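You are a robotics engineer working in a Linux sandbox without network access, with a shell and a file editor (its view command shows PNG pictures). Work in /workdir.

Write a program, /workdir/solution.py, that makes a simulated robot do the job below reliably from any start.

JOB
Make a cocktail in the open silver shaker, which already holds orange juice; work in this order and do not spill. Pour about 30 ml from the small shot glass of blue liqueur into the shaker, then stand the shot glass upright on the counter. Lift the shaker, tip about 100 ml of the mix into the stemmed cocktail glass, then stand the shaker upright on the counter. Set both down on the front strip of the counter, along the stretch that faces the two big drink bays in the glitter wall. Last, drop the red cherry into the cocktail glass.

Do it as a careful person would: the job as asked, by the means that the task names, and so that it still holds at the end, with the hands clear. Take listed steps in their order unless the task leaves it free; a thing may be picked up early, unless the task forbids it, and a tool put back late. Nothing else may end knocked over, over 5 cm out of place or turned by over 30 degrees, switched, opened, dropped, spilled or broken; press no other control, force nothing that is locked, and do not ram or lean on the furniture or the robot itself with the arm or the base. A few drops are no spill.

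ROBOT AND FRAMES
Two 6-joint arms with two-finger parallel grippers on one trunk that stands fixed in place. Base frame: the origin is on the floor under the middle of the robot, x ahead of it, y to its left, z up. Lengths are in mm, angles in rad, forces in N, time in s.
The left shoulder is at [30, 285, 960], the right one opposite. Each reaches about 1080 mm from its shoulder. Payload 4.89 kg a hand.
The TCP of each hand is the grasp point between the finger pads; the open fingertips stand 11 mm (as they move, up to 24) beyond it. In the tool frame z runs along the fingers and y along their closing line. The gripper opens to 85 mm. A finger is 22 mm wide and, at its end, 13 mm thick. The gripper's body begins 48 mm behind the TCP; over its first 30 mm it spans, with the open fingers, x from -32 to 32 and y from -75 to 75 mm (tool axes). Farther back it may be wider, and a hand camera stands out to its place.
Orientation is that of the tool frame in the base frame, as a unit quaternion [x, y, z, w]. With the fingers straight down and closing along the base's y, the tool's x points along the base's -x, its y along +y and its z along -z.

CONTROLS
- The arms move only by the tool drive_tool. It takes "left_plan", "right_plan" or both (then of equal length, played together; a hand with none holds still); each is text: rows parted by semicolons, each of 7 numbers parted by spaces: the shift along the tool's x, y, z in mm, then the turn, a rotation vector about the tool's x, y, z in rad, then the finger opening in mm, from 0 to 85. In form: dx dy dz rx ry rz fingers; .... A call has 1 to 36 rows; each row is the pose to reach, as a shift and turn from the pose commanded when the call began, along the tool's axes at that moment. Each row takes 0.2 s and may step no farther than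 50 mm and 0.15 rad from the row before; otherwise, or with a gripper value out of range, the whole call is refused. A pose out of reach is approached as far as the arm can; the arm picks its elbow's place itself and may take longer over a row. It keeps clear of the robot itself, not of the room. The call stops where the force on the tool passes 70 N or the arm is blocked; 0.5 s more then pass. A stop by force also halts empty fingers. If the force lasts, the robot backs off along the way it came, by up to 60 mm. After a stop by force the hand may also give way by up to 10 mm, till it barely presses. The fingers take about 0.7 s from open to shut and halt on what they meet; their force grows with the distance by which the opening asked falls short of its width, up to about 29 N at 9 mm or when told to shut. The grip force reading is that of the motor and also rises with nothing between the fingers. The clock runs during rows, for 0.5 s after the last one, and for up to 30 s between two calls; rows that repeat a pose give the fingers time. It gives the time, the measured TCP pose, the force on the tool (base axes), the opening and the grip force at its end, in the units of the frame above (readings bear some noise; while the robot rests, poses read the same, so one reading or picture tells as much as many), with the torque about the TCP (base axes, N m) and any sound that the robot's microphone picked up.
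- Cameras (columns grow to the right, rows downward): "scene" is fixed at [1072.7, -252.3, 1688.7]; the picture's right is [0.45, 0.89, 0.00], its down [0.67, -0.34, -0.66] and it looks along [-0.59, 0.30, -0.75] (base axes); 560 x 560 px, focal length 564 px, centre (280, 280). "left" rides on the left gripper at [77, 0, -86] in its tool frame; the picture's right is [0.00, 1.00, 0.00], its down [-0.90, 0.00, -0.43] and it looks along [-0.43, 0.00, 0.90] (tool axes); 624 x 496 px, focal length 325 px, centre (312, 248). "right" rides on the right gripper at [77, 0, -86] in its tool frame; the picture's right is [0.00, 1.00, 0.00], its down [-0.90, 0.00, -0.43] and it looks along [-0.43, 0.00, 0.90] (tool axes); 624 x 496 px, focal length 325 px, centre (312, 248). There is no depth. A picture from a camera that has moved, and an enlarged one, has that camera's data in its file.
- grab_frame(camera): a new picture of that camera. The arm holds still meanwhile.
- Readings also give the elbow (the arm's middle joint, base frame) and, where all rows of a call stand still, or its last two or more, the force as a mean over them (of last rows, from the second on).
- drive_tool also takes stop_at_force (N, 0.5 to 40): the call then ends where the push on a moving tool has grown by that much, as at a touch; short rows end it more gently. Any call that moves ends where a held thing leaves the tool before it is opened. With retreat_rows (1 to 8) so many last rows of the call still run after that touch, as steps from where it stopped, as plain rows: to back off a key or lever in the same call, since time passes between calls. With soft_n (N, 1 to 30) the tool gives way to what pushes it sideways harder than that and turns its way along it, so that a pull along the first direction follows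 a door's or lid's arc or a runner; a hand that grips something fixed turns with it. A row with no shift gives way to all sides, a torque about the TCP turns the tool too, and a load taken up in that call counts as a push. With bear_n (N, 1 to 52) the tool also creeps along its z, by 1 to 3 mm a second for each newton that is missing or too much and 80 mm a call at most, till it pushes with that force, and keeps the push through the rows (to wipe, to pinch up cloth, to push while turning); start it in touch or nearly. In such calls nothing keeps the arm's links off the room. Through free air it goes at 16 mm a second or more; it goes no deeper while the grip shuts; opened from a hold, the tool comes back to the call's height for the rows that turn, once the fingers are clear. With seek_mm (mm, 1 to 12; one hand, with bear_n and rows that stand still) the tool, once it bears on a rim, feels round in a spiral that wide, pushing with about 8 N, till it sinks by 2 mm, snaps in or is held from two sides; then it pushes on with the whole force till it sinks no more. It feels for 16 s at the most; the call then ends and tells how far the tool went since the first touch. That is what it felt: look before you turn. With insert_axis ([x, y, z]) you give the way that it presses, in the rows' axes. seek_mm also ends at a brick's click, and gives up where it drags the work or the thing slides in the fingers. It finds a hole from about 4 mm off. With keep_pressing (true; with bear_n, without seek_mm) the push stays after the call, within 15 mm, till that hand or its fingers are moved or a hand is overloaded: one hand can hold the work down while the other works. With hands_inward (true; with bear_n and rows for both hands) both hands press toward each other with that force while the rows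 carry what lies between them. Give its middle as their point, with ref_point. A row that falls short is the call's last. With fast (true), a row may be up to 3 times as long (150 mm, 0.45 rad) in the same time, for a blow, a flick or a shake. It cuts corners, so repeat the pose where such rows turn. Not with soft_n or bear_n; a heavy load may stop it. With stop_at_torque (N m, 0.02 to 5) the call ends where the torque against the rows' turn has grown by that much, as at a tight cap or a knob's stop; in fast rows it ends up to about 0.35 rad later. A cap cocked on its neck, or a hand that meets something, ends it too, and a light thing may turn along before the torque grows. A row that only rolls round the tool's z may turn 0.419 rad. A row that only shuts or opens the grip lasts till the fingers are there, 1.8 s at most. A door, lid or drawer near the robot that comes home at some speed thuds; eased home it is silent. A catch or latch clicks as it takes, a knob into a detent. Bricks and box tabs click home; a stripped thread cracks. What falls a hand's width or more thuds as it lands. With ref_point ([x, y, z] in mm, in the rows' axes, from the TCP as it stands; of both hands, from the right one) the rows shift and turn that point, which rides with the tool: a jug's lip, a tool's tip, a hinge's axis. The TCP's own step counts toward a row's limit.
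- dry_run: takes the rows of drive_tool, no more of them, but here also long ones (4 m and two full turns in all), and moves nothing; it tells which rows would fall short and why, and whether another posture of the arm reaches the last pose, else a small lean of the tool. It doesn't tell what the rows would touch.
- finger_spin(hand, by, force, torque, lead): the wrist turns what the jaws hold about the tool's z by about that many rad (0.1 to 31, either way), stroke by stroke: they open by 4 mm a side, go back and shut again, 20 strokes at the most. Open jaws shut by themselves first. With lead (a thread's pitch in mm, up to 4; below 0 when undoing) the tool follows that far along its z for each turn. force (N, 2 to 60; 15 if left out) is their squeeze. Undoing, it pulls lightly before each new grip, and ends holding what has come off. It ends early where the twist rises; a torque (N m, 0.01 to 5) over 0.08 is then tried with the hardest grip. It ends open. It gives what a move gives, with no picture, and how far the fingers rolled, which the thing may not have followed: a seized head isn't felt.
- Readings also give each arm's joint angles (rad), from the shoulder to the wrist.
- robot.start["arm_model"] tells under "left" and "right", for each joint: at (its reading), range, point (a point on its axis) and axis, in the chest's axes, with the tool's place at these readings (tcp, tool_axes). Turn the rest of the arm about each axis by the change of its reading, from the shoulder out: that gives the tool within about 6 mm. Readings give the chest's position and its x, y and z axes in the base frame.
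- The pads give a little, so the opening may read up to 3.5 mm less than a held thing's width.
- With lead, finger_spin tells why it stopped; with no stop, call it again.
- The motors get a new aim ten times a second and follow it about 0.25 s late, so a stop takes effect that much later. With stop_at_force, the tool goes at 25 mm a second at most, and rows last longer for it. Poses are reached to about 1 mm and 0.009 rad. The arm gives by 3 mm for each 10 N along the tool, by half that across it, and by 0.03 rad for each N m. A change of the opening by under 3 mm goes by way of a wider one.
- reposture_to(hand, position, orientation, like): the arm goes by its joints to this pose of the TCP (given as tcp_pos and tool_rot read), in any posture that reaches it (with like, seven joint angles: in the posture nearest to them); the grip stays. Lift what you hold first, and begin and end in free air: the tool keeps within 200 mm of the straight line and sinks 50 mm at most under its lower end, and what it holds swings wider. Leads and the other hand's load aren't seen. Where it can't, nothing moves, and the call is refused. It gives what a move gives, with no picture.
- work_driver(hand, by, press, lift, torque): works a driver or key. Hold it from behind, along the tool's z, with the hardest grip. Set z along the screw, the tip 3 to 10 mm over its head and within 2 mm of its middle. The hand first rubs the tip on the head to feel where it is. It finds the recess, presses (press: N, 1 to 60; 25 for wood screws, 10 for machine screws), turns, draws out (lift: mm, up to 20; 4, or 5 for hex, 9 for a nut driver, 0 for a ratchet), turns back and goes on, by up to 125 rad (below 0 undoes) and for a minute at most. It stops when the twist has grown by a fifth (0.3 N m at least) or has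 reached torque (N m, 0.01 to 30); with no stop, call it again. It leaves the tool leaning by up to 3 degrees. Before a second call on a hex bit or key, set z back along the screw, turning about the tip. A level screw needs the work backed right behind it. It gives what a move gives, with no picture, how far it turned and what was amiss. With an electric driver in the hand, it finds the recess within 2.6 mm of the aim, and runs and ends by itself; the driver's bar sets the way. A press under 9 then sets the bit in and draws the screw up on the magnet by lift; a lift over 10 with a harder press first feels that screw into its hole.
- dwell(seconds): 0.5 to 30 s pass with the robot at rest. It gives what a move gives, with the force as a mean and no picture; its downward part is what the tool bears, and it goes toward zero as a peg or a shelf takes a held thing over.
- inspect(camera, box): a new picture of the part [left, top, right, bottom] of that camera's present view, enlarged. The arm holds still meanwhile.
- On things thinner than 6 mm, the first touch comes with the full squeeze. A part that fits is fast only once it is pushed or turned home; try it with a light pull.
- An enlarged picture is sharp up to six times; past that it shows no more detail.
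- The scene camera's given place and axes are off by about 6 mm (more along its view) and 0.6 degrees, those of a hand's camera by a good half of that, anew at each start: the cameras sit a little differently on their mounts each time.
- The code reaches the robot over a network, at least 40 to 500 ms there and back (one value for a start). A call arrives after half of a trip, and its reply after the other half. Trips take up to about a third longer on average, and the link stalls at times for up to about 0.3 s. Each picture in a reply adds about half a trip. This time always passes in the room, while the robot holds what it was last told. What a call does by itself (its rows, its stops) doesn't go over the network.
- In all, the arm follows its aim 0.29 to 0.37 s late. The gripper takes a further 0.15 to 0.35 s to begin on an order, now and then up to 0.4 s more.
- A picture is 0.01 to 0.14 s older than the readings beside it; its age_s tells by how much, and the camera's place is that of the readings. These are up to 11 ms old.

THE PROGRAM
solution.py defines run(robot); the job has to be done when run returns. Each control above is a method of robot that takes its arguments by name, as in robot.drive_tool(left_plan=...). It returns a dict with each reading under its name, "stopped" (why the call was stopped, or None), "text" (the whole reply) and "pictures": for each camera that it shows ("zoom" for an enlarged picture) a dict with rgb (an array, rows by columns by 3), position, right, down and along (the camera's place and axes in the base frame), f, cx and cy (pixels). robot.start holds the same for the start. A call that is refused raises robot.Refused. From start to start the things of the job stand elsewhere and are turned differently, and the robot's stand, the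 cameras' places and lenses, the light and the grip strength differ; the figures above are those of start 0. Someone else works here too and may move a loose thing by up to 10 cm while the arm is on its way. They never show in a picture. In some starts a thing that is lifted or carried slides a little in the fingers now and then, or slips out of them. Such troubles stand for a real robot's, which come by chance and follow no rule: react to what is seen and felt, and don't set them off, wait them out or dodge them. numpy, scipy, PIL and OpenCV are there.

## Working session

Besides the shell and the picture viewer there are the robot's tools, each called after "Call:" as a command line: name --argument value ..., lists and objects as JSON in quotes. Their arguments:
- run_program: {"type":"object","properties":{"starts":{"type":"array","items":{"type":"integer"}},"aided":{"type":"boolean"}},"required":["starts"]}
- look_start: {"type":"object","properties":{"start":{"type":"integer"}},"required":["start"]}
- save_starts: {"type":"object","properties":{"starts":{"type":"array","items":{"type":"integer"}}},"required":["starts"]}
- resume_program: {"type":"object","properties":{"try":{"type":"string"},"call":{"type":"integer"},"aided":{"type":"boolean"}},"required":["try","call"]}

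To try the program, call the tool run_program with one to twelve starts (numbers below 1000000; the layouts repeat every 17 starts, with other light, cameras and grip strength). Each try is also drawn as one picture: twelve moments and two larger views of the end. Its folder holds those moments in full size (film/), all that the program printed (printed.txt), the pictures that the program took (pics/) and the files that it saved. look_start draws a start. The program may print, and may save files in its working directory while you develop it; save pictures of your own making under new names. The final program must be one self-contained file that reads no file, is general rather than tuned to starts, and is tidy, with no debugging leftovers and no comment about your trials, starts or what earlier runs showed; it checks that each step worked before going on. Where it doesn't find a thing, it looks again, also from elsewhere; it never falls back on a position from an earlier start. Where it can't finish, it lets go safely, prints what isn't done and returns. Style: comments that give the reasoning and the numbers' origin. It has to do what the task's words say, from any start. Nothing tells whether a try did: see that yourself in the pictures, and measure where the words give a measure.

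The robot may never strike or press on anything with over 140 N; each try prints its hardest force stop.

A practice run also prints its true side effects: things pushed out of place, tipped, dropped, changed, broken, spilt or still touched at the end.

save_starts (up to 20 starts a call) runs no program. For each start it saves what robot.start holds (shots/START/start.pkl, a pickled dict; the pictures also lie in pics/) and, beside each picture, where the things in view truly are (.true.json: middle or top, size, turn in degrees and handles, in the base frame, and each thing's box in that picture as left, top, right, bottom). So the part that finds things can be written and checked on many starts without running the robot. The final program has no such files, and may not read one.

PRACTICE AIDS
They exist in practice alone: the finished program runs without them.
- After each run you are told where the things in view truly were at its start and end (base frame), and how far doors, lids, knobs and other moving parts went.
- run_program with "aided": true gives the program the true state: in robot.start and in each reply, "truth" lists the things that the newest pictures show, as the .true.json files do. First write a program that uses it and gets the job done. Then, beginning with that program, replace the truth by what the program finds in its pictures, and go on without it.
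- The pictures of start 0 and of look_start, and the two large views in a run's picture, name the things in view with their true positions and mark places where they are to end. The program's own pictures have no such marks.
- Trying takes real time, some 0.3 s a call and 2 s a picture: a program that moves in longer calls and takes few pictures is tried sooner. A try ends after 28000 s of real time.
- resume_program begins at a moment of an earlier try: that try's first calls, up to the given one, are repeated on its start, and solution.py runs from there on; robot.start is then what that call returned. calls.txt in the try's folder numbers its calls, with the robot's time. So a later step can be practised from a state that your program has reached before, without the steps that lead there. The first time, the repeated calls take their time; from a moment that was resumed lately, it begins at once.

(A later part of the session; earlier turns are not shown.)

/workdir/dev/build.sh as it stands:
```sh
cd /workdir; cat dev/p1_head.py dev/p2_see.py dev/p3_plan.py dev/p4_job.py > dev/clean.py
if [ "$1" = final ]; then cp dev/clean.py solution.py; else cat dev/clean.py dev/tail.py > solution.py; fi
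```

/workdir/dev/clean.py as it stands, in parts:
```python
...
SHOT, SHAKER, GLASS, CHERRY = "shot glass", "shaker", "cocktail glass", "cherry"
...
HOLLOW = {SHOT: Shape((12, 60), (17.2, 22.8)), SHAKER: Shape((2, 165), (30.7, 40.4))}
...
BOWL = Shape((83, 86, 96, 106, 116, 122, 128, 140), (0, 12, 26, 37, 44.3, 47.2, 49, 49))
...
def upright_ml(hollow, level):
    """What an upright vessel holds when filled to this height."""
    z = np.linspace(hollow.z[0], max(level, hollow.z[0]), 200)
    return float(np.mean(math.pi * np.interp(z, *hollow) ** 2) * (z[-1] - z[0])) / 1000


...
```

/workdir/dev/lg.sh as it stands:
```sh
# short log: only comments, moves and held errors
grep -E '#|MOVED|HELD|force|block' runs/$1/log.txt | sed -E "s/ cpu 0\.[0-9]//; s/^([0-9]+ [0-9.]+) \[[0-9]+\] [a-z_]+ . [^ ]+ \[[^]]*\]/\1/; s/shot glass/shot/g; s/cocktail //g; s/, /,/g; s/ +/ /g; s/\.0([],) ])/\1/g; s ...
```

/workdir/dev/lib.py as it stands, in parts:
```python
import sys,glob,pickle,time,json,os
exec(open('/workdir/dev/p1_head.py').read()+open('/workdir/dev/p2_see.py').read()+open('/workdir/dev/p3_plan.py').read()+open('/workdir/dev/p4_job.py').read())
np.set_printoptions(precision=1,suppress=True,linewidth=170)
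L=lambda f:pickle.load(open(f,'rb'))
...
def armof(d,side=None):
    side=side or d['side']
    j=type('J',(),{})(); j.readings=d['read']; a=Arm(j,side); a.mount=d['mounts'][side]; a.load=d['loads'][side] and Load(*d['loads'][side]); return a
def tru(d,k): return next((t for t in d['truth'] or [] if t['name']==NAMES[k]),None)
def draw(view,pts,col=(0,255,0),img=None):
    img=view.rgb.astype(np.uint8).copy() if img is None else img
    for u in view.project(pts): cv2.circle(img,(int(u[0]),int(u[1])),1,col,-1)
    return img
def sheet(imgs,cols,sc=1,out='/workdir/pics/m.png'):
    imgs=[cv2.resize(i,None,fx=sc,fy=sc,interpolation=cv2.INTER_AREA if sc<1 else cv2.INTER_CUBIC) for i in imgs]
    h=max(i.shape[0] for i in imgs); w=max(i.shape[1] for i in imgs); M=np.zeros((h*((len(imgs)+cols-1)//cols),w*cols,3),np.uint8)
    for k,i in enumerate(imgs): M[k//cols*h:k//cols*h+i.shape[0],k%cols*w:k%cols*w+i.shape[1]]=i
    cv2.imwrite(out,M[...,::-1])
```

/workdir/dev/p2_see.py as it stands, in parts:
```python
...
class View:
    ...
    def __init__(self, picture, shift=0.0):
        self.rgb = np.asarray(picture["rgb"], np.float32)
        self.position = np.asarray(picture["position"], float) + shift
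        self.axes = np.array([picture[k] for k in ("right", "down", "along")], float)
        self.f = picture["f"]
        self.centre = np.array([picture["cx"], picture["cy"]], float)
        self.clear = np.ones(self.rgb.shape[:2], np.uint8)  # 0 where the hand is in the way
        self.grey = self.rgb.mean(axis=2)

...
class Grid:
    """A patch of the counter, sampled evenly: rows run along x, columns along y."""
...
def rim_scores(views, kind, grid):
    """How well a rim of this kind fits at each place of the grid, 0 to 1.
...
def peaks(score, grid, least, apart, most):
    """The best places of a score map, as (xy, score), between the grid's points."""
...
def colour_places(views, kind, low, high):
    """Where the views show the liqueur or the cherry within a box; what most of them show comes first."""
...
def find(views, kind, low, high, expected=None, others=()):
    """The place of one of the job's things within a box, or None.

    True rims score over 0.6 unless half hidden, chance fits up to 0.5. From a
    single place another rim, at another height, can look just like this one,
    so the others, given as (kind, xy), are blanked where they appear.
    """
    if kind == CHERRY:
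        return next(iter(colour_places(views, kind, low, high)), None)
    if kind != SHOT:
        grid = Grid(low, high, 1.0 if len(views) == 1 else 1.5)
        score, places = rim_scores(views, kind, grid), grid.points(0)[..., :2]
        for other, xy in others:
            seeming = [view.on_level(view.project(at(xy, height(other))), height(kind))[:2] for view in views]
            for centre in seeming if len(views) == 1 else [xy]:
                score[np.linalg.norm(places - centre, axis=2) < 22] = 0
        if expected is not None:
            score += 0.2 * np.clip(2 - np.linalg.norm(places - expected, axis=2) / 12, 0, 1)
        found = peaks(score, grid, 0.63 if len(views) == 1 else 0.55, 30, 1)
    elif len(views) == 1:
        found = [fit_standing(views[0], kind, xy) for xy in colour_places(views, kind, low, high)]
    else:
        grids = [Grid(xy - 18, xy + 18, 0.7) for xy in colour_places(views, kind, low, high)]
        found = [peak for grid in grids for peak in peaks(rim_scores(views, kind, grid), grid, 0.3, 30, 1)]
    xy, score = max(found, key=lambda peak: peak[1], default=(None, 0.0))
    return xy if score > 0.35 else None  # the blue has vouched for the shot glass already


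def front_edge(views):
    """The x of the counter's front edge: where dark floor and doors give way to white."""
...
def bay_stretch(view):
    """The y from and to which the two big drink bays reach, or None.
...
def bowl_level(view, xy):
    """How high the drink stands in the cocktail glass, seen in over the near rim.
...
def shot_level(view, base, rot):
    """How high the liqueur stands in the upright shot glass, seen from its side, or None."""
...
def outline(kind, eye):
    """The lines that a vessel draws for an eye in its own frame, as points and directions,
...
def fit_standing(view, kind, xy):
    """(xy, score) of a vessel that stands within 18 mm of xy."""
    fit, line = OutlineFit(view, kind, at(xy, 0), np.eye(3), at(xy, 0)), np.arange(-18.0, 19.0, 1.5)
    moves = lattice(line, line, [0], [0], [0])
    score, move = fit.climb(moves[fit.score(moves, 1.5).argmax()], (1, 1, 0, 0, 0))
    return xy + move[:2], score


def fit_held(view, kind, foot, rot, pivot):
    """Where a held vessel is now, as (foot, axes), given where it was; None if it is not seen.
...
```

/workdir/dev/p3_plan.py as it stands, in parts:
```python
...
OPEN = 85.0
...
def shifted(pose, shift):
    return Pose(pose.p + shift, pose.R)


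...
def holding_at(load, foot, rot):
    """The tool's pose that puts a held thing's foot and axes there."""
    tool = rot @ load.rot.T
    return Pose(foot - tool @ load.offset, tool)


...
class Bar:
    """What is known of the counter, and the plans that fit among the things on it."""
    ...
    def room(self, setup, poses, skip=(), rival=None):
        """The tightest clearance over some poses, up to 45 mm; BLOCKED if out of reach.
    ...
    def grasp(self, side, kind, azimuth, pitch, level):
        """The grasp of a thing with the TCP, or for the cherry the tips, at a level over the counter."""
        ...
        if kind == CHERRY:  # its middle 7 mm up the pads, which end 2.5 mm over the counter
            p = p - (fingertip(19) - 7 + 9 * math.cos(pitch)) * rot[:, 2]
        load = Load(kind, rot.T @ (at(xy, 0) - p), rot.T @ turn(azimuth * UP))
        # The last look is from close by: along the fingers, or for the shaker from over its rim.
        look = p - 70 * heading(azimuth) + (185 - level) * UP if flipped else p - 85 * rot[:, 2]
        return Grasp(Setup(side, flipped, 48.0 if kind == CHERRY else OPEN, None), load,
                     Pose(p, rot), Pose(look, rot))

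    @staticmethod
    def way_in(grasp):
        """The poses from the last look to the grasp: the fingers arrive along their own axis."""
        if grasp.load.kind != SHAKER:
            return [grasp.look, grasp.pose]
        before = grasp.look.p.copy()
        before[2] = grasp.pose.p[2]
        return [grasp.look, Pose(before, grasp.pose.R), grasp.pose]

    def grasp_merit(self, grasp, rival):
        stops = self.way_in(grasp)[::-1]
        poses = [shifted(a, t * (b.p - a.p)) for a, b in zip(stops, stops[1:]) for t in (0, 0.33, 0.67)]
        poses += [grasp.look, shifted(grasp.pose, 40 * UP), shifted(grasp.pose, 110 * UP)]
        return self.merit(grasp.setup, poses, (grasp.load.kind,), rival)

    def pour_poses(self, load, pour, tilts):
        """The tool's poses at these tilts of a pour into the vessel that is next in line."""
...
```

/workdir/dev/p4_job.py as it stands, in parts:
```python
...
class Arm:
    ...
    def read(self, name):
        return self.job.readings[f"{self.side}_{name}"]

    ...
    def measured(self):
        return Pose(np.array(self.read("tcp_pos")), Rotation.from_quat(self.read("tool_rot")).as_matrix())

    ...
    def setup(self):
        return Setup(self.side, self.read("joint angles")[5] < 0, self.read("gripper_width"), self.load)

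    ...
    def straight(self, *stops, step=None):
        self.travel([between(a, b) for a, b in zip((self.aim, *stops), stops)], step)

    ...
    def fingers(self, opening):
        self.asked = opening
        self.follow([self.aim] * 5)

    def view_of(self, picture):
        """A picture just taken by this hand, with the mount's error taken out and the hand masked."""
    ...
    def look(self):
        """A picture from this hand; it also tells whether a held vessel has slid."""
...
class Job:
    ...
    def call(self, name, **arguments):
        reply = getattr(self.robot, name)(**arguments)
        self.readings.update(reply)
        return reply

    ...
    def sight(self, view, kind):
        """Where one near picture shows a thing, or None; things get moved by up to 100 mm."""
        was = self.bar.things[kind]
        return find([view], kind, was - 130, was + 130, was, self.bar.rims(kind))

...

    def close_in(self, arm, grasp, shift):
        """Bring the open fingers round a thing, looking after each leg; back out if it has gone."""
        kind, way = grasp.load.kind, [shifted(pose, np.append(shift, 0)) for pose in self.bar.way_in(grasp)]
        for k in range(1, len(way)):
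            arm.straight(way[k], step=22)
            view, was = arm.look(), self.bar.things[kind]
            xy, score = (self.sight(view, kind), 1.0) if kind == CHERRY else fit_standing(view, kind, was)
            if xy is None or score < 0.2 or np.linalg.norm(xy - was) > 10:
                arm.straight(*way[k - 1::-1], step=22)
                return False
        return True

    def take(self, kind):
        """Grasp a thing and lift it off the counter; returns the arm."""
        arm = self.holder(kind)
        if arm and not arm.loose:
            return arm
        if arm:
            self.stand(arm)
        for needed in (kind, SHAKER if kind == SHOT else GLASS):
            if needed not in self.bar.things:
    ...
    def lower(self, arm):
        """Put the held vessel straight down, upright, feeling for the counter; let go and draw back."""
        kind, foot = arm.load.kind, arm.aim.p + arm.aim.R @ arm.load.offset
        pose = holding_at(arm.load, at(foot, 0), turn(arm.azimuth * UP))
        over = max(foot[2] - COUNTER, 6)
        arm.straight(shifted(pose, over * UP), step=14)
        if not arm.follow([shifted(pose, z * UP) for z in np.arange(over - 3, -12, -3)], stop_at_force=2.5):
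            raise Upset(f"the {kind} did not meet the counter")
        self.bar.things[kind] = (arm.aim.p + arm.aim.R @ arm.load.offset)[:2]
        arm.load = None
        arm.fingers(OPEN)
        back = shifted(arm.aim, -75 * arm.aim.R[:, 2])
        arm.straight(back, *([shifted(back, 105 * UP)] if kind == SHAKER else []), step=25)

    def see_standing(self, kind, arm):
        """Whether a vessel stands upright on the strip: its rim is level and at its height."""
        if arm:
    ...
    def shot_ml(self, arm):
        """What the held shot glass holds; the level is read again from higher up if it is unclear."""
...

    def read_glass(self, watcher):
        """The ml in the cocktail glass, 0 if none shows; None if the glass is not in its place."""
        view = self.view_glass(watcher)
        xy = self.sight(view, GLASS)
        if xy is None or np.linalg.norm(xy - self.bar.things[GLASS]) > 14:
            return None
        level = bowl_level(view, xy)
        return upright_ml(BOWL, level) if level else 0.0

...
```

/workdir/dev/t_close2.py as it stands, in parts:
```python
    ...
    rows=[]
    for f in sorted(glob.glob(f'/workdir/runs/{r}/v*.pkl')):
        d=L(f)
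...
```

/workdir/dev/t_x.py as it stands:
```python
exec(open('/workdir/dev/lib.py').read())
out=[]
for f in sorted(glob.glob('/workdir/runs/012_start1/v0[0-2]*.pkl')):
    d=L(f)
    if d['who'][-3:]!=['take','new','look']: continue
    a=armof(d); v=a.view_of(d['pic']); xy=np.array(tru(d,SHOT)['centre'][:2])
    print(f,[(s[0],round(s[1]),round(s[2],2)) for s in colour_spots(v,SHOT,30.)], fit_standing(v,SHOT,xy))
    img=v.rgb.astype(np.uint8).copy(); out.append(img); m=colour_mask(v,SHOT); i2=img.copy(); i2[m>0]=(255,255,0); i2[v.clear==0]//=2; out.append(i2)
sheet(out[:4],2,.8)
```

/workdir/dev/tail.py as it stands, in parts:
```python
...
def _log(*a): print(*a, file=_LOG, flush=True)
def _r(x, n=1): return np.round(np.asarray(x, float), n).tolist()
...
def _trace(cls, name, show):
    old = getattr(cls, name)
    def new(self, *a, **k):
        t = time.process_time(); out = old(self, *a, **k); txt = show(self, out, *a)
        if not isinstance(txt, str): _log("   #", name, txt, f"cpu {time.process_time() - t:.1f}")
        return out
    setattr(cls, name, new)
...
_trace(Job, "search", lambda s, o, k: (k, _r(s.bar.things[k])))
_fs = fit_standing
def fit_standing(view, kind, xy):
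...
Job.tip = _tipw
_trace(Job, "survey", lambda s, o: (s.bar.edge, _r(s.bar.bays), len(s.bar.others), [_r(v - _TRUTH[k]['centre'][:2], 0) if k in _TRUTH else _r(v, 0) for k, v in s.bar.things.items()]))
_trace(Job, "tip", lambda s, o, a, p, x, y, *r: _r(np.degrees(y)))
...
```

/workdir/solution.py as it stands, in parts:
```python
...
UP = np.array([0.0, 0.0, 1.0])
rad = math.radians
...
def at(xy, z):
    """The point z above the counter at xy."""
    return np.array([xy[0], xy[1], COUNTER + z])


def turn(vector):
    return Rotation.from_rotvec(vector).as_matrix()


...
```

View /workdir/pics/m.png

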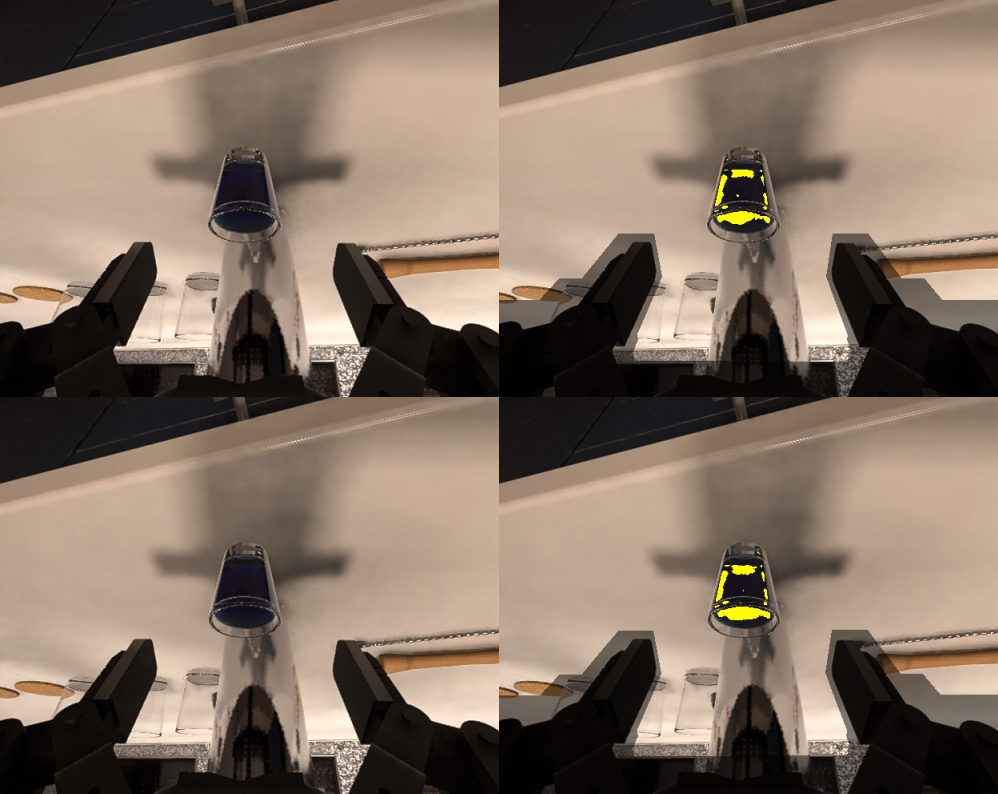

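```bash
cd /workdir && cat dev/t_spot.py; python3 - <<'E'
s=open('dev/p2_see.py').read()
s=s.replace('''        self.rgb = np.asarray(picture["rgb"], np.float32)
''','''        rgb = np.asarray(picture["rgb"], np.float32)
        # The brightest third of any picture is mostly the white counter: it gives the colour cast.
        white = np.median(rgb[rgb.mean(axis=2) >= np.percentile(rgb.mean(axis=2), 67)], axis=0) + 1
        self.rgb = rgb * np.clip(white.mean() / white, 0.75, 1.3)
''')
s=s.replace('''        found = [fit_standing(views[0], kind, xy) for xy in colour_places(views, kind, low, high)]
''','''        found = [fit_standing(views[0], kind, xy) for xy in colour_places(views, kind, low, high)]
        found += [fit_standing(views[0], kind, expected)] if expected is not None else []
''')
open('dev/p2_see.py','w').write(s)
s=open('dev/lib.py').read()
s=s.replace("img=view.rgb.astype(np.uint8).copy()","img=np.clip(view.rgb,0,255).astype(np.uint8)")
open('dev/lib.py','w').write(s)
E
python3 dev/t_x.py | cut -c1-250; ls dev
```

```text
exec(open('/workdir/dev/lib.py').read())
for r in sys.argv[1:]:
  n=0
  for f in sorted(glob.glob(f'runs/{r}/v*.pkl')):
    d=L(f)
    if [w for w in d['who'] if w!='new'][-2:]!=['take','look'] or d['loads'][d['side']] or not tru(d,SHOT): continue
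    v=armof(d).view_of(d['pic']); xy=np.array(tru(d,SHOT)['centre'][:2]); e=find([v],SHOT,xy-130,xy+130,1.)
    print(f[5:],None if e is None else e-xy,round(fit_standing(v,SHOT,xy)[1],2),end="; "); n+=1
    if n>2: break
/workdir/runs/012_start1/v012.pkl [(array([669.1, 135.1]), 48, 0.93)] (array([663.5, 137.8]), 0.6699575987673541)
/workdir/runs/012_start1/v020.pkl [(array([671.9, 134.4]), 47, 0.91), (array([633., 146.]), 2, 0.0)] (array([663.9, 137.3]), 0.6781279772785779)
/workdir/runs/012_start1/v028.pkl [(array([672.4, 134.1]), 47, 0.91)] (array([664. , 137.7]), 0.6493606688933237)
base.py
build.sh
clean.py
lg.sh
lib.py
mont.py
p1_head.py
p2_see.py
p3_plan.py
p4_job.py
rect.py
t_bay.py
t_close.py
t_close2.py
t_held.py
t_held2.py
t_plan.py
t_rim.py
t_see.py
t_spot.py
t_x.py
tail.py
```

```bash
cd /workdir && cat > dev/t_reg.py <<'E'
exec(open('/workdir/dev/lib.py').read())
for r in sys.argv[1:]:
    fs=sorted(glob.glob(f'/workdir/runs/{r}/v*.pkl')); D=[L(f) for f in fs]
    if not D: continue
    S=[d for d in D if 'survey' in d['who']][:6]; later=[d for d in D if 'survey' not in d['who']]
    if not later or len(S)<6: continue
    views=[]
    for d in S: d['mounts']=later[0]['mounts']; views.append(armof(d).view_of(d['pic']))
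    wall=views.pop(); edge=front_edge(views); bar=Bar(edge,bay_stretch(wall)); s=f'{r} {edge} {bar.bays and bar.bays[0]}'
    for k in (SHOT,SHAKER,GLASS,CHERRY):
        xy=find(views,k,bar.low,bar.high); T=next((tru(d,k) for d in S if tru(d,k)),None)
        s+=f" {None if xy is None else (xy-(T['centre'][:2] if T else later[0]['things'][k])).round().astype(int)}"
    lv=[]
    for d in later:
        a=armof(d); v=a.view_of(d['pic'])
        if 'shot_ml' in d['who']:
            p,R=a.measured; f=fit_held(v,SHOT,p+R@a.load.offset,R@a.load.rot,p); l=f and shot_level(v,*f); lv.append(l and round(upright_ml(HOLLOW[SHOT],l),1))
        if 'read_glass' in d['who']:
            w=d['things'][GLASS]; xy=find([v],GLASS,w-130,w+130,w); l=xy is not None and bowl_level(v,xy); lv.append(round(upright_ml(BOWL,l)) if l else l)
        if 'garnish' in d['who'] and 'take' in d['who'] and not a.load and tru(d,CHERRY):
            w=np.array(tru(d,CHERRY)['centre'][:2]); xy=find([v],CHERRY,w-130,w+130); lv.append(('c',xy is not None and round(float(np.linalg.norm(xy-w)),1)))
    print(s,str(lv).replace('None','-').replace(' ',''))
E
python3 dev/t_reg.py $(ls runs | grep -E '^0(0[7-9]|1)') 2>&1 | tail -30
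```

```text
009_start0 574.0 -375.0 [-1  0] [-1  1] [-1  2] [0 2] [50.1,-,-,-,-,-]
010_start0 574.0 -375.0 [-1  0] [-1  1] [-1  2] [0 2] [50.4,41.6]
010_start2 640.0 -385.0 [-1  0] None [ 0 -1] None []
010_start4 576.0 -325.0 [-2  0] [0 0] [-1 -1] [ 0 -2] [49.3,10.5]
010_start6 576.0 -385.0 [2 3] [0 3] [-1  1] [ 1 -1] []
011_start0 576.0 -375.0 [-1  0] [-1  1] [-1  2] [0 1] [50.1,23.0,('c',0.8)]
011_start2 622.0 -385.0 [-1 -1] None [ 0 -2] None [50.1,24.6,21.8,('c',2.4)]
011_start4 576.0 -325.0 [-2  0] [0 0] [0 0] [ 0 -2] [50.1,24.3,19.4,('c',0.3)]
011_start6 576.0 -385.0 [3 3] [1 3] [-1  1] [ 1 -1] [48.6,22.1]
012_start1 576.0 -375.0 [-1  1] [-1  0] [1 2] [0 2] [48.6,19.7,-,-,-,-,13,88,94,99,('c',0.5),('c',1.5)]
012_start3 576.0 -385.0 [ 1 -1] [1 0] [0 0] [ 4 -3] [49.7,21.5]
012_start6 576.0 -385.0 [3 3] [1 3] [0 1] [ 0 -1] [48.6,20.6]
012_start9 574.0 -425.0 [ 1 -2] [-1 -1] [-1  2] [0 1] [49.3,18.9]
```

```bash
cd /workdir && sh dev/lg.sh 011_start2 | cut -c1-200; sh dev/lg.sh 010_start2 | cut -c1-200; python3 - <<'E'
exec(open('/workdir/dev/lib.py').read())
D=[L(f) for f in sorted(glob.glob('/workdir/runs/011_start2/v*.pkl'))]
S=[d for d in D if 'survey' in d['who']]
print(len(S)); V=[armof(d).view_of(d['pic']) for d in S]
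print([front_edge([v]) for v in V])
sheet([np.clip(v.rgb,0,255).astype(np.uint8) for v in V[:6]],3,.6)
E
```

```text
survey (528,[-395,1015],4,[[-1,-1],[-0,-1],[-1,-2],[-1,-1]]) cpu 2.8|best_grasp (shot,left,[723,184,853],[0.49,-0.07,-0.87],20)|spot (shot,0.8,[-0.2,-0.8])|15 22.7 47.5 err [-0.5,0.1,0.1] tilt 0 vs 0|
survey (526,[-395,1015],{shot: [723.1,184.2],shaker: [566.3,1.6],glass: [705.2,-122],cherry: [546.2,-196]},[(tumbler,[81|best_grasp (shot,left,[723,184,853],[0.49,-0.07,-0.87],20)|spot (shot,None,[723
6
[None, None, None, None, 530.0, None]
```

View /workdir/pics/m.png

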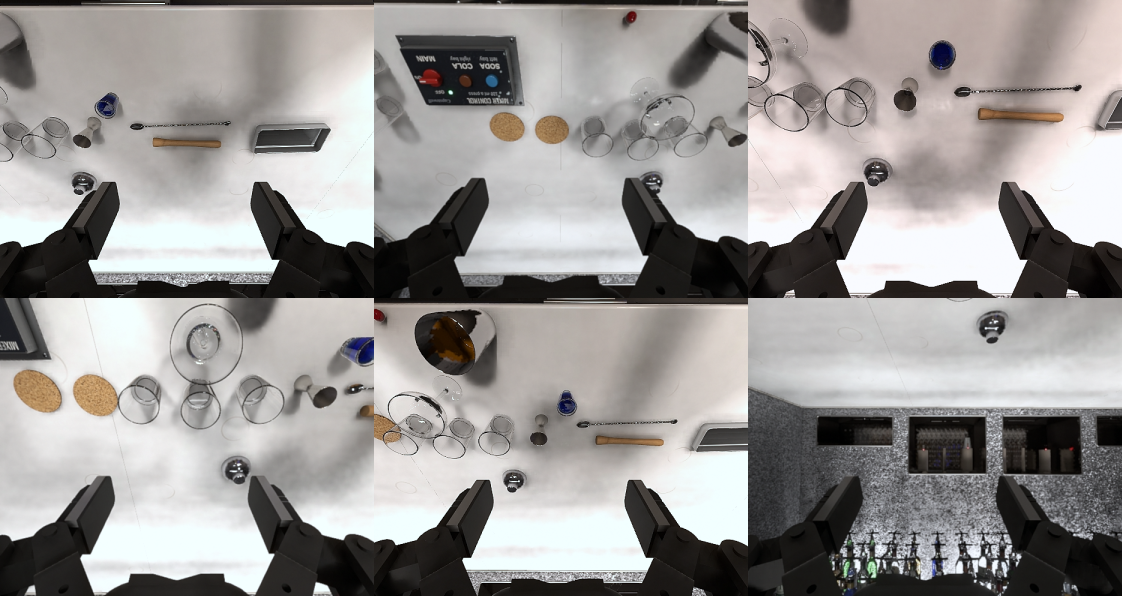

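```bash
cd /workdir && python3 - <<'E'
s=open('dev/p3_plan.py').read()
old=s[s.index('    @staticmethod\n    def way_in'):s.index('    def grasp_merit')]
new='''    @staticmethod
    def way_in(grasp):
        """The poses from the last look to the grasp. Before the shaker the hand first sinks
        as far as its camera still sees into the mouth, then slants in to where it is narrower."""
        if grasp.load.kind != SHAKER:
            return [grasp.look, grasp.pose]
        return [grasp.look, shifted(grasp.look, -45 * UP), grasp.pose]

'''
s=s.replace(old,new)
open('dev/p3_plan.py','w').write(s)
s=open('dev/p4_job.py').read()
old=s[s.index('    def close_in('):s.index('    def take(')]
new='''    def close_in(self, arm, grasp, shift):
        """Bring the open fingers round a thing, with one more look; back out if it has gone."""
        kind, way = grasp.load.kind, [shifted(pose, np.append(shift, 0)) for pose in self.bar.way_in(grasp)]
        arm.straight(way[1], step=22)
        xy = self.sight(arm.look(), kind)
        there = xy is not None and np.linalg.norm(xy - self.bar.things[kind]) < 14
        arm.straight(*(way[2:] if there else way[:1]), step=22)
        return there

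'''
s=s.replace(old,new)
s=s.replace('''        arm.load = None
        arm.fingers(OPEN)
        back = shifted(arm.aim, -75 * arm.aim.R[:, 2])
''','''        arm.load = None
        arm.fingers(OPEN)
        high = arm.aim.p[2] - holding_at(arm.grasped, at(foot, 0), turn(arm.azimuth * UP)).p[2]
        if kind == SHAKER and high > 6:  # near its mouth the open fingers would drag it along
            arm.straight(shifted(arm.aim, -high * UP), step=14)
        back = shifted(arm.aim, -75 * arm.aim.R[:, 2])
''')
s=s.replace('''        pose = holding_at(arm.load, at(foot, 0), turn(arm.azimuth * UP))
        over =''','''        pose, usual = (holding_at(load, at(foot, 0), turn(arm.azimuth * UP)) for load in (arm.load, arm.grasped))
        over =''')
s=s.replace("high = arm.aim.p[2] - holding_at(arm.grasped, at(foot, 0), turn(arm.azimuth * UP)).p[2]","high = arm.aim.p[2] - usual.p[2]")
open('dev/p4_job.py','w').write(s)
s=open('dev/tail.py').read()
a=s.index('_fs = fit_standing'); b=s.index('_trace(Job, "survey"')
s=s[:a]+'''_trace(Job, "sight", lambda s, o, v, k: (k, o is not None and _r(o - s.bar.things[k])) if sys._getframe(2).f_code.co_name == "close_in" else "")
CAL = True
def _weigh(job, arm):
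    if CAL: _log("   # WEIGH", _r([job.call("dwell", seconds=30)[arm.side + "_mean force"][2] for _ in range(4 if arm.load.kind == SHOT else 2)], 2))
_tip = Job.tip
def _tipw(s, arm, pour, a, b, *r, **k):
    if a == 0: _weigh(s, arm)
    _tip(s, arm, pour, a, b, *r, **k)
    if b == 0: _weigh(s, arm)
    if b == 0 and arm.load.kind == SHOT and CAL:
        arm.straight(shifted(arm.aim, 40 * UP), step=16); s.shot_ml(arm)
        p2 = pour._replace(raised=12.0)
        for t in (100, 95, 90, 85, 80):
            if s.bar.room(arm.setup._replace(load=None), s.bar.pour_poses(arm.load, p2, np.radians([60, 70, t]))) > 3: break
        _log("   # empty at", t)
        _tip(s, arm, p2, 0.0, rad(t), rad(14), hold=30); _tip(s, arm, p2, rad(t), 0.0, rad(25), hold=3)
        arm.straight(s.bar.pour_poses(arm.load, pour, [0.0])[0]); _weigh(s, arm); s.shot_ml = lambda a: 19.0
Job.tip = _tipw
'''+s[b:]
open('dev/tail.py','w').write(s)
E
grep -n "def travel" -A16 dev/p4_job.py | tail -5; sh dev/build.sh; python3 -c "import ast;ast.parse(open('/workdir/solution.py').read())"
```

```text
107-                rows = eased((lambda t: move((k + t) / pieces), length / pieces, angle / pieces), step, swing)
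108-                if len(call) + len(rows) > 36:
109-                    self.follow(call)
110-                    call = []
111-                call += rows
```

Call:
run_program --starts '[3,5,7,9]' --aided true

```text
start 3: the program ran to its end; ended at 796 s after 146 calls; force stops 0; side effects: none; picture: runs/013_start3/film.png
truly, at the start (base frame, mm): shot glass middle [628.0, 301.0, 850.0], turned 71.0 degrees; cocktail shaker middle [902.0, 147.0, 903.0], turned 92.0 degrees; bar counter front top [780.0, 300.0, 820.0], turned -90.0 degrees; cocktail glass middle [698.0, -219.0, 890.0], turned -84.0 degrees; cocktail cherry middle [834.0, -210.0, 829.0], turned 137.0 degrees
truly, at the end (base frame, mm): shot glass middle [709.0, 26.0, 850.0], turned 124.0 degrees; cocktail shaker middle [755.0, 127.0, 903.0], turned 66.0 degrees; bar counter front top [780.0, 300.0, 820.0], turned -90.0 degrees; cocktail glass middle [698.0, -219.0, 890.0], turned -84.0 degrees; cocktail cherry middle [689.0, -218.0, 922.0], turned 96.0 degrees; soda button middle [715.0, -490.0, 861.0], slid to -0.0 (shut 0.0, open 4.0)
truly, parts that move: soda button slides from 0 (shut) to 4 (open) mm: -0 at the start, -0 to -0 on the way, -0 at the end; cola button slides from 0 (shut) to 4 (open) mm: -0 at the start, -0 to -0 on the way, -0 at the end; top tool unit drawer slides from 0 (shut) to 475 (open) mm: 0 at the start, 0 to 0 on the way, 0 at the end; second tool unit drawer slides from 0 (shut) to 475 (open) mm: 0 at the start, 0 to 0 on the way, 0 at the end
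Trying again: the shaker slid in the fingers.
Trying again: the shaker slid in the fingers.
Poured 31 ml of liqueur and 99 ml of the mix.

start 5: the program ran to its end; ended at 714 s after 176 calls; force stops 0; side effects: none; picture: runs/013_start5/film.png
truly, at the start (base frame, mm): shot glass middle [640.0, 118.0, 850.0], turned -176.0 degrees; cocktail shaker middle [712.0, -18.0, 903.0], turned 75.0 degrees; bar counter front top [780.0, 250.0, 820.0], turned -90.0 degrees; cocktail glass middle [641.0, -367.0, 890.0], turned 51.0 degrees; cocktail cherry middle [771.0, -285.0, 829.0], turned -31.0 degrees
truly, at the end (base frame, mm): cocktail shaker middle [712.0, -18.0, 903.0], turned 75.0 degrees; cocktail glass middle [641.0, -367.0, 890.0], turned 51.0 degrees; cocktail cherry middle [771.0, -285.0, 829.0], turned -31.0 degrees
truly, parts that move: soda button slides from 0 (shut) to 4 (open) mm: -0 at the start, -0 to -0 on the way, -0 at the end; top tool unit drawer slides from 0 (shut) to 475 (open) mm: 0 at the start, 0 to 0 on the way, 0 at the end; second tool unit drawer slides from 0 (shut) to 475 (open) mm: 0 at the start, 0 to 0 on the way, 0 at the end
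Trying again: the shaker does not stay put.
Trying again: the shaker does not stay put.
Trying again: the shaker does not stay put.
Trying again: the shaker does not stay put.
Trying again: the shaker does not stay put.
Not done, because it went wrong five times: pouring the drink and standing the shaker; dropping in the cherry.
Poured 30 ml of liqueur and 0 ml of the mix.

start 7: the program ran to its end; ended at 692 s after 116 calls; force stops 0; side effects: none; picture: runs/013_start7/film.png
truly, at the start (base frame, mm): shot glass middle [937.0, 146.0, 850.0], turned 178.0 degrees; cocktail shaker middle [650.0, -7.0, 903.0], turned -139.0 degrees; bar counter front top [780.0, 250.0, 820.0], turned -90.0 degrees; cocktail glass middle [634.0, -213.0, 890.0], turned 85.0 degrees; cocktail cherry middle [839.0, -246.0, 829.0], turned 85.0 degrees
truly, at the end (base frame, mm): shot glass middle [670.0, 225.0, 850.0], turned -154.0 degrees; cocktail shaker middle [793.0, 51.0, 903.0], turned -127.0 degrees; bar counter front top [780.0, 250.0, 820.0], turned -90.0 degrees; cocktail glass middle [634.0, -213.0, 890.0], turned 85.0 degrees; cocktail cherry middle [639.0, -216.0, 922.0], turned 5.0 degrees
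truly, parts that move: soda button slides from 0 (shut) to 4 (open) mm: -0 at the start, -0 to -0 on the way, -0 at the end; top tool unit drawer slides from 0 (shut) to 475 (open) mm: 0 at the start, 0 to 0 on the way, 0 at the end; second tool unit drawer slides from 0 (shut) to 475 (open) mm: 0 at the start, 0 to 0 on the way, 0 at the end; third tool unit drawer slides from 0 (shut) to 475 (open) mm: 0 at the start, 0 to 0 on the way, 0 at the end
Poured 30 ml of liqueur and 101 ml of the mix.

start 9: the program ran to its end; ended at 727 s after 121 calls; force stops 0; side effects: none; picture: runs/013_start9/film.png
truly, at the start (base frame, mm): shot glass middle [618.0, 220.0, 850.0], turned 79.0 degrees; cocktail shaker middle [716.0, 10.0, 903.0], turned 160.0 degrees; bar counter front top [780.0, 250.0, 820.0], turned -90.0 degrees; cocktail glass middle [785.0, -350.0, 890.0], turned 95.0 degrees; cocktail cherry middle [824.0, -85.0, 829.0], turned -56.0 degrees; soda button middle [715.0, -540.0, 861.0], slid to -0.0 (shut 0.0, open 4.0)
truly, at the end (base frame, mm): shot glass middle [710.0, 248.0, 850.0], turned 138.0 degrees; cocktail shaker middle [671.0, 100.0, 903.0], turned 166.0 degrees; bar counter front top [780.0, 250.0, 820.0], turned -90.0 degrees; cocktail glass middle [785.0, -350.0, 890.0], turned 95.0 degrees
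truly, parts that move: soda button slides from 0 (shut) to 4 (open) mm: -0 at the start, -0 to -0 on the way, -0 at the end; top tool unit drawer slides from 0 (shut) to 475 (open) mm: 0 at the start, 0 to 0 on the way, 0 at the end; second tool unit drawer slides from 0 (shut) to 475 (open) mm: 0 at the start, 0 to 0 on the way, 0 at the end; cola button slides from 0 (shut) to 4 (open) mm: -0 at the start, -0 to -0 on the way, -0 at the end; mixer main switch turns from 0 (shut) to 90 (open) degrees: 90 at the start, 90 to 90 on the way, 90 at the end
Poured 30 ml of liqueur and 105 ml of the mix.
```

```bash
cd /workdir && for s in 3 5 7 9; do echo "=== $s"; sh dev/lg.sh 013_start$s 90 | sed -E 's/ cpu [0-9.]+//g; s/read_glass 0.0\|//g; s/best_grasp/bg/g' | cut -c1-2300; done
```

```text
=== 3
survey (570,[-385,1025],4,[[1,-1],[1,-0],[-1,-0],[4,-4]])|bg (shot,left,[629,300,853],[0.5,0.01,-0.87],20)|spot (shot,True,[1.6,-0.8])|sight (shot,[-0.7,0.7])|shot_ml 49.7|spot (shaker,True,[1.7,-0.2])|WEIGH [-1.17,-1.17,-1.13,-1.16]|tip 56.2|WEIGH [-0.91,-0.93,-0.94,-0.89]|shot_ml 20.0|empty at 95|WEIGH [-0.73,-0.73,-0.73,-0.74]|tip 0|49 472.8 48 touch row 17|spot (shot,True,[0.9,-0.6])|bg (shaker,left,[904,147,912],[0.99,-0.16,0],20)|spot (shaker,True,[0.6,1.4])|sight (shaker,[-2.9,0.1])|62 503.9 76 err [2.3,0,-24.5] tilt 2 vs 0|look ([0.35,0.48,0.59],[0.6,0.9,-24.1],[0,-2],24.3)|64 509.1 76 touch row 7|bg (shaker,left,[908,149,912],[0.99,-0.16,0],20)|spot (shaker,True,[-1.7,2])|sight (shaker,[-2.3,-0.2])|75 530.2 77.6 err [6.2,0.2,-37.9] tilt 7 vs 0|look ([0.27,0.31,0.52],[6,1.9,-38.8],[0,-8],42.4)|77 534.9 77.6 touch row 4|bg (shaker,left,[925,149,912],[0.99,-0.15,0],20)|spot (shaker,True,[0.9,1.4])|sight (shaker,[-4.3,0.3])|plan_drink ([-37,-90],0)|spot (glass,True,[-0.5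,-0.7])|WEIGH [-3.56,-3.59]|tip 55.0|tip 62.0|99 638.7 71.9 err [-0.9,-0.7,6.4] tilt 60 vs 62|look ([0.29,0.49,0.53],[-1.5,-0.5,5.1],[-3,0],8)|tip 67.1|tip 71.5|tip 76.0|read_glass 70.1|tip 77.3|read_glass 89.8|tip 77.4|read_glass 92.8|tip 77.6|read_glass 99.0|tip 55.0|WEIGH [-2.7,-2.67]|tip 0.0|read_glass 99.0|look ([0.44,0.43,0.51],[0.8,1.4,1],[2,0],6.4)|128 758.1 71.9 touch row 18|spot (shaker,True,[-0.6,1.9])|bg (cherry,right,[834,-216,847],[0.17,0.12,-0.98],4.7)|spot (cherry,True,[0.8,0.4])|sight (cherry,[0.9,0.3])|spot (glass,True,[-1.4,-0.4])|spot (glass,True,[-0.5,-0.2])|
=== 5
survey (570,[-435,975],4,[[2,-2],[1,-2],[2,-1],[3,-1]])|bg (shot,left,[642,116,853],[0.48,-0.14,-0.87],20)|spot (shot,True,[2,-1])|sight (shot,[-1.2,1.5])|shot_ml 49.3|spot (shaker,True,[0.1,-0.3])|WEIGH [-1.12,-1.18,-1.18,-1.14]|tip 56.6|WEIGH [-0.91,-0.87,-0.9,-0.92]|shot_ml 31.6|empty at 100|WEIGH [-0.75,-0.72,-0.73,-0.74]|tip 0|49 473.5 48.1 touch row 17|spot (shot,True,[1,0.3])|bg (shaker,left,[712,-18,912],[0.91,-0.41,0],20)|spot (shaker,True,[-0.4,-0.2])|sight (shaker,False)|bg (shaker,left,[712,-18,912],[0.91,-0.41,0],20)|spot (shaker,True,[-0.6,0.1])|sight (shaker,False)|bg (shaker,left,[711,-18,912],[0.91,-0.41,0],20)|spot (shaker,True,[-0.7,0.3])|sight (shaker,False)|bg (shaker,left,[711,-18,912],[0.91,-0.41,0],20)|spot (shaker,True,[-1,0.3])|sight (shaker,False)|bg (shaker,left,[711,-18,912],[0.91,-0.41,0],20)|spot (shaker,True,[-1.1,0.4])|sight (shaker,False)|bg (shaker,left,[711,-18,912],[0.91,-0.41,0],20)|spot (shaker,True,[-1.1,0.3])|sight (shaker,False)|bg (shaker,left,[711,-18,912],[0.91,-0.41,0],20)|spot (shaker,True,[-1.1,0.4])|sight (shaker,False)|bg (shaker,left,[711,-18,912],[0.91,-0.41,0],20)|spot (shaker,True,[-1.2,0.5])|sight (shaker,False)|bg (shaker,left,[711,-18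,912],[0.91,-0.41,0],20)|spot (shaker,True,[-1.3,0.4])|sight (shaker,False)|bg (shaker,left,[711,-18,912],[0.91,-0.41,0],20)|spot (shaker,True,[-1.2,0.4])|sight (shaker,False)|bg (shaker,left,[711,-18,912],[0.91,-0.41,0],20)|spot (shaker,True,[-1.2,0.4])|sight (shaker,False)|bg (shaker,left,[711,-18,912],[0.91,-0.41,0],20)|spot (shaker,True,[-1.3,0.3])|sight (shaker,False)|bg (shaker,left,[711,-18,912],[0.91,-0.41,0],20)|spot (shaker,True,[-1.2,0.6])|sight (shaker,False)|bg (shaker,left,[711,-17,912],[0.91,-0.41,0],20)|spot (shaker,True,[-1.3,0.5])|sight (shaker,False)|bg (shaker,left,[711,-18,912],[0.91,-0.41,0],20)|spot (shaker,True,[-1.3,0.6])|sight (shaker,False)|bg (shaker,left,[711,-17,912],[0.91,-0.41,0],20)|spot (shaker,True,[-1.3,0.5])|sight (shaker,False)|bg (shaker,left,[711,-17,912],[0.91,-0.41,0],20)|spot (shaker,True,[-1.3,0.4])|sight (shaker,False)|bg (shaker,left,[711,-18,912],[0.91,-0.41,0],20)|spot (shaker,True,[-1.2,0.4])|sight (shaker,False)|bg (shaker,left,[711,-18,912],[0.91,-0.41,0],20)|spot (shaker,True,[-1.2,0.2])|sight (shaker,False)|bg (shaker,left
=== 7
survey (572,[-435,975],5,[[2,-2],[0,-0],[-2,-1],[-1,-2]])|bg (shot,left,[939,144,853],[0.49,-0.08,-0.87],20)|spot (shot,True,[2.3,-0.3])|sight (shot,[-2.2,0.7])|shot_ml 49.3|spot (shaker,True,[-0.1,0.5])|WEIGH [-1.14,-1.16,-1.12,-1.13]|tip 56.6|WEIGH [-0.89,-0.87,-0.85,-0.9]|shot_ml 20.9|empty at 80|WEIGH [-0.75,-0.75,-0.78,-0.71]|tip 0|48 454.2 48.5 touch row 17|spot (shot,True,[2.1,0.3])|bg (shaker,left,[650,-7,912],[0.9,-0.43,0],20)|spot (shaker,True,[-0.8,0.7])|sight (shaker,[-2.7,0.7])|plan_drink ([-39,-90],0)|spot (glass,True,[-2,0.4])|WEIGH [-3.61,-3.63]|tip 55.0|tip 62.0|tip 67.1|tip 71.5|tip 76.0|read_glass 53.9|tip 78.5|read_glass 89.8|tip 78.6|read_glass 94.3|tip 55.0|WEIGH [-2.63,-2.63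]|tip 0.0|read_glass 100.5|98 660.6 74.3 touch row 17|spot (shaker,True,[-1.7,0.3])|bg (cherry,right,[834,-247,847],[0.2,-0.04,-0.98],8.3)|spot (cherry,True,[-0.4,0])|sight (cherry,[2.4,-0.6])|spot (glass,True,[-1.5,0])|spot (glass,True,[-1.5,-0.2])|
=== 9
survey (572,[-425,985],4,[[1,-2],[-1,-1],[-2,1],[-0,-1]])|bg (shot,left,[619,218,853],[0.5,-0.06,-0.87],20)|spot (shot,True,[0.7,-0.6])|sight (shot,[0,0.5])|shot_ml 48.9|spot (shaker,True,[0.1,-1.4])|WEIGH [-1.12,-1.17,-1.14,-1.13]|tip 57.0|WEIGH [-0.91,-0.92,-0.88,-0.85]|shot_ml 19.7|empty at 100|WEIGH [-0.72,-0.82,-0.72,-0.74]|tip 0|49 455.6 48.3 touch row 17|spot (shot,True,[1.2,0.6])|bg (shaker,right,[716,9,912],[0.92,0.4,0],20)|spot (shaker,True,[1.7,-1.7])|sight (shaker,[10,1.5])|plan_drink ([-5,90],0)|spot (glass,True,[-1.9,1.2])|WEIGH [-3.61,-3.6]|tip 55.0|tip 62.0|tip 67.1|tip 71.5|tip 76.0|read_glass 49.3|tip 78.8|read_glass 89.8|tip 79.0|read_glass 97.4|tip 55.0|WEIGH [-2.63,-2.62]|tip 0.0|read_glass 105.3|102 689 74.3 touch row 17|spot (shaker,True,[2.9,-0.5])|bg (cherry,right,[820,-85,847],[0.21,-0,-0.98],20)|spot (cherry,True,[0.1,-0.2])|sight (cherry,[3.1,-0.2])|spot (glass,True,[-2.5,0])|spot (glass,True,[-1.6,-0.1])|
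```

```bash
cd /workdir && sed -n '/^5[7-9] /,/^90 /p' runs/013_start3/log.txt | grep -v '#' | awk '{$3="";print}' | sed 's/straight.travel.follow//; s/travel.follow//' | cut -c1-110; python3 - <<'E'
exec(open('/workdir/dev/lib.py').read())
out=[]
for r,n in (('013_start3',None),):
  for f in sorted(glob.glob(f'/workdir/runs/{r}/v*.pkl')):
    d=L(f)
    if d['loads']['left'] and d['loads']['left'][0]==SHAKER and d['side']=='left': print(f[-7:-4],d['read']['left_gripper_width'],d['read']['left_gripper_force'],end=' | ')
print()
for r in ('013_start5','013_start9','013_start3','013_start7'):
  for f in sorted(glob.glob(f'/workdir/runs/{r}/v*.pkl')):
    d=L(f)
    if 'close_in' in d['who'] and armof(d).measured.p[2]>940:
        a=armof(d); v=a.view_of(d['pic']); w=d['things'][SHAKER]; g=Grid(w-40,w+40,1.0); pk=peaks(rim_scores([v],SHAKER,g),g,0,15,2)
        print(r,[(p[0]-w,round(p[1],2)) for p in pk], fit_standing(v,SHAKER,w)[0]-w, round(fit_standing(v,SHAKER,w)[1],2)); out.append(draw(v,at(w,0)+outline(SHAKER,v.position-at(w,0))[0])); break
for f in sorted(glob.glob(f'/workdir/runs/013_start5/v*.pkl')):
    d=L(f)
    if 'shot_ml' in d['who']:
        a=armof(d); v=a.view_of(d['pic']); p,R=a.measured; fo=fit_held(v,SHOT,p+R@a.load.offset,R@a.load.rot,p); print(f,shot_level(v,*fo),fit_held.last[:2]); img=draw(v,fo[0]+outline(SHOT,fo[1].T@(v.position-fo[0]))[0]@fo[1].T)
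out=[out[0],out[1],img]
sheet(out,3,.75)
E
```

```text
57 495.6  drive l take/close_in/ [834.0, 160.0, 960.0] 84.7
58 495.6  grab_ l take/close_in/new/look [834.0, 160.0, 960.0] 84.7
59 498.5  drive l take/close_in/ [903.0, 147.0, 912.0] 84.7
60 501.3  drive l take/fingers/follow [902.0, 148.0, 913.0] 73.2
61 503.9  drive l take/ [903.0, 148.0, 952.0] 76.0
62 503.9  grab_ l take/new/look [903.0, 148.0, 952.0] 76.0 HELD shaker err [2.3, 0.0, -24.5] tilt 2 vs 0
63 506.8  drive l take/lower/ [905.0, 148.0, 952.0] 76.0
64 509.1  drive l take/lower/follow [907.0, 148.0, 936.0] 76.0 stopped in row 7 (left hand): the force on the 
65 511.4  drive l take/lower/fingers/follow [906.0, 148.0, 937.0] 85.2
66 513.0  drive l take/lower/ [906.0, 149.0, 911.0] 85.2
67 516.4  drive l take/lower/ [833.0, 159.0, 1020.0] 85.2
68 519.4  drive l take/go/ [839.0, 160.0, 1006.0] 85.2
69 519.4  grab_ l take/new/look [839.0, 160.0, 1006.0] 85.2
70 521.8  drive l take/close_in/ [838.0, 160.0, 960.0] 85.2
71 521.8  grab_ l take/close_in/new/look [838.0, 160.0, 960.0] 85.2
72 524.6  drive l take/close_in/ [907.0, 152.0, 912.0] 85.2
73 527.0  drive l take/fingers/follow [907.0, 151.0, 912.0] 73.1
74 530.2  drive l take/ [907.0, 151.0, 952.0] 77.6
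75 530.2  grab_ l take/new/look [907.0, 151.0, 952.0] 77.6 HELD shaker err [6.2, 0.2, -37.9] tilt 7 vs 0
76 533.2  drive l take/lower/ [924.0, 148.0, 956.0] 77.6
77 534.9  drive l take/lower/follow [924.0, 147.0, 950.0] 77.6 stopped in row 4 (left hand): the force on the 
78 537.3  drive l take/lower/fingers/follow [924.0, 147.0, 950.0] 85.2
79 539.3  drive l take/lower/ [924.0, 148.0, 913.0] 85.2
80 542.7  drive l take/lower/ [851.0, 159.0, 1028.0] 85.2
81 545.6  drive l take/go/ [857.0, 160.0, 1006.0] 85.2
82 545.6  grab_ l take/new/look [857.0, 160.0, 1006.0] 85.2
83 548.1  drive l take/close_in/ [854.0, 161.0, 959.0] 85.2
84 548.1  grab_ l take/close_in/new/look [854.0, 161.0, 959.0] 85.2
85 550.9  drive l take/close_in/ [924.0, 150.0, 913.0] 85.2
86 553.3  drive l take/fingers/follow [924.0, 150.0, 913.0] 72.6
87 555.3  drive l take/ [924.0, 150.0, 952.0] 72.6
88 555.3  grab_ l take/new/look [924.0, 150.0, 952.0] 72.6
89 560.1  drive r pour_drink/over_glass/go/ [558.0, -234.0, 1116.0] 85.3
90 560.1  inspe r pour_drink/over_glass/view_glass/look_closely [558.0, -234.0, 1116.0] 85.3
062 76.0 42.1 | 075 77.6 40.5 | 088 72.6 42.2 | 092 72.6 41.2 | 096 72.6 42.3 | 099 71.9 38.9 | 103 71.9 38.7 | 106 71.9 38.6 | 109 71.9 39.2 | 112 71.9 38.3 | 115 71.9 38.0 | 118 71.9 38.5 | 126 71.9 37.7 | 
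013_start5 [(array([-1.2,  0.5]), 0.79), (array([  6., -14.]), 0.25)] [1.2 0.2] 0.59
013_start9 [(array([4.5, 2.6]), 0.84), (array([15.7, -8.4]), 0.24)] [3.5 2.4] 0.54
013_start3 [(array([-2.9,  0.1]), 0.84), (array([ 4.7, 14.3]), 0.2)] [ 0.2 -0.2] 0.53
013_start7 [(array([-2.7,  0.6]), 0.79), (array([ 6.6, 11.9]), 0.26)] [ 0.  -0.2] 0.48
/workdir/runs/013_start5/v018.pkl 52.75 (0.7922698563262378, array([-0.7,  0.4,  0. , -0. ,  0. ]))
/workdir/runs/013_start5/v034.pkl 40.25 (0.7695004366591542, array([-1.4, -0.3,  0.2, -0. ,  0. ]))
```

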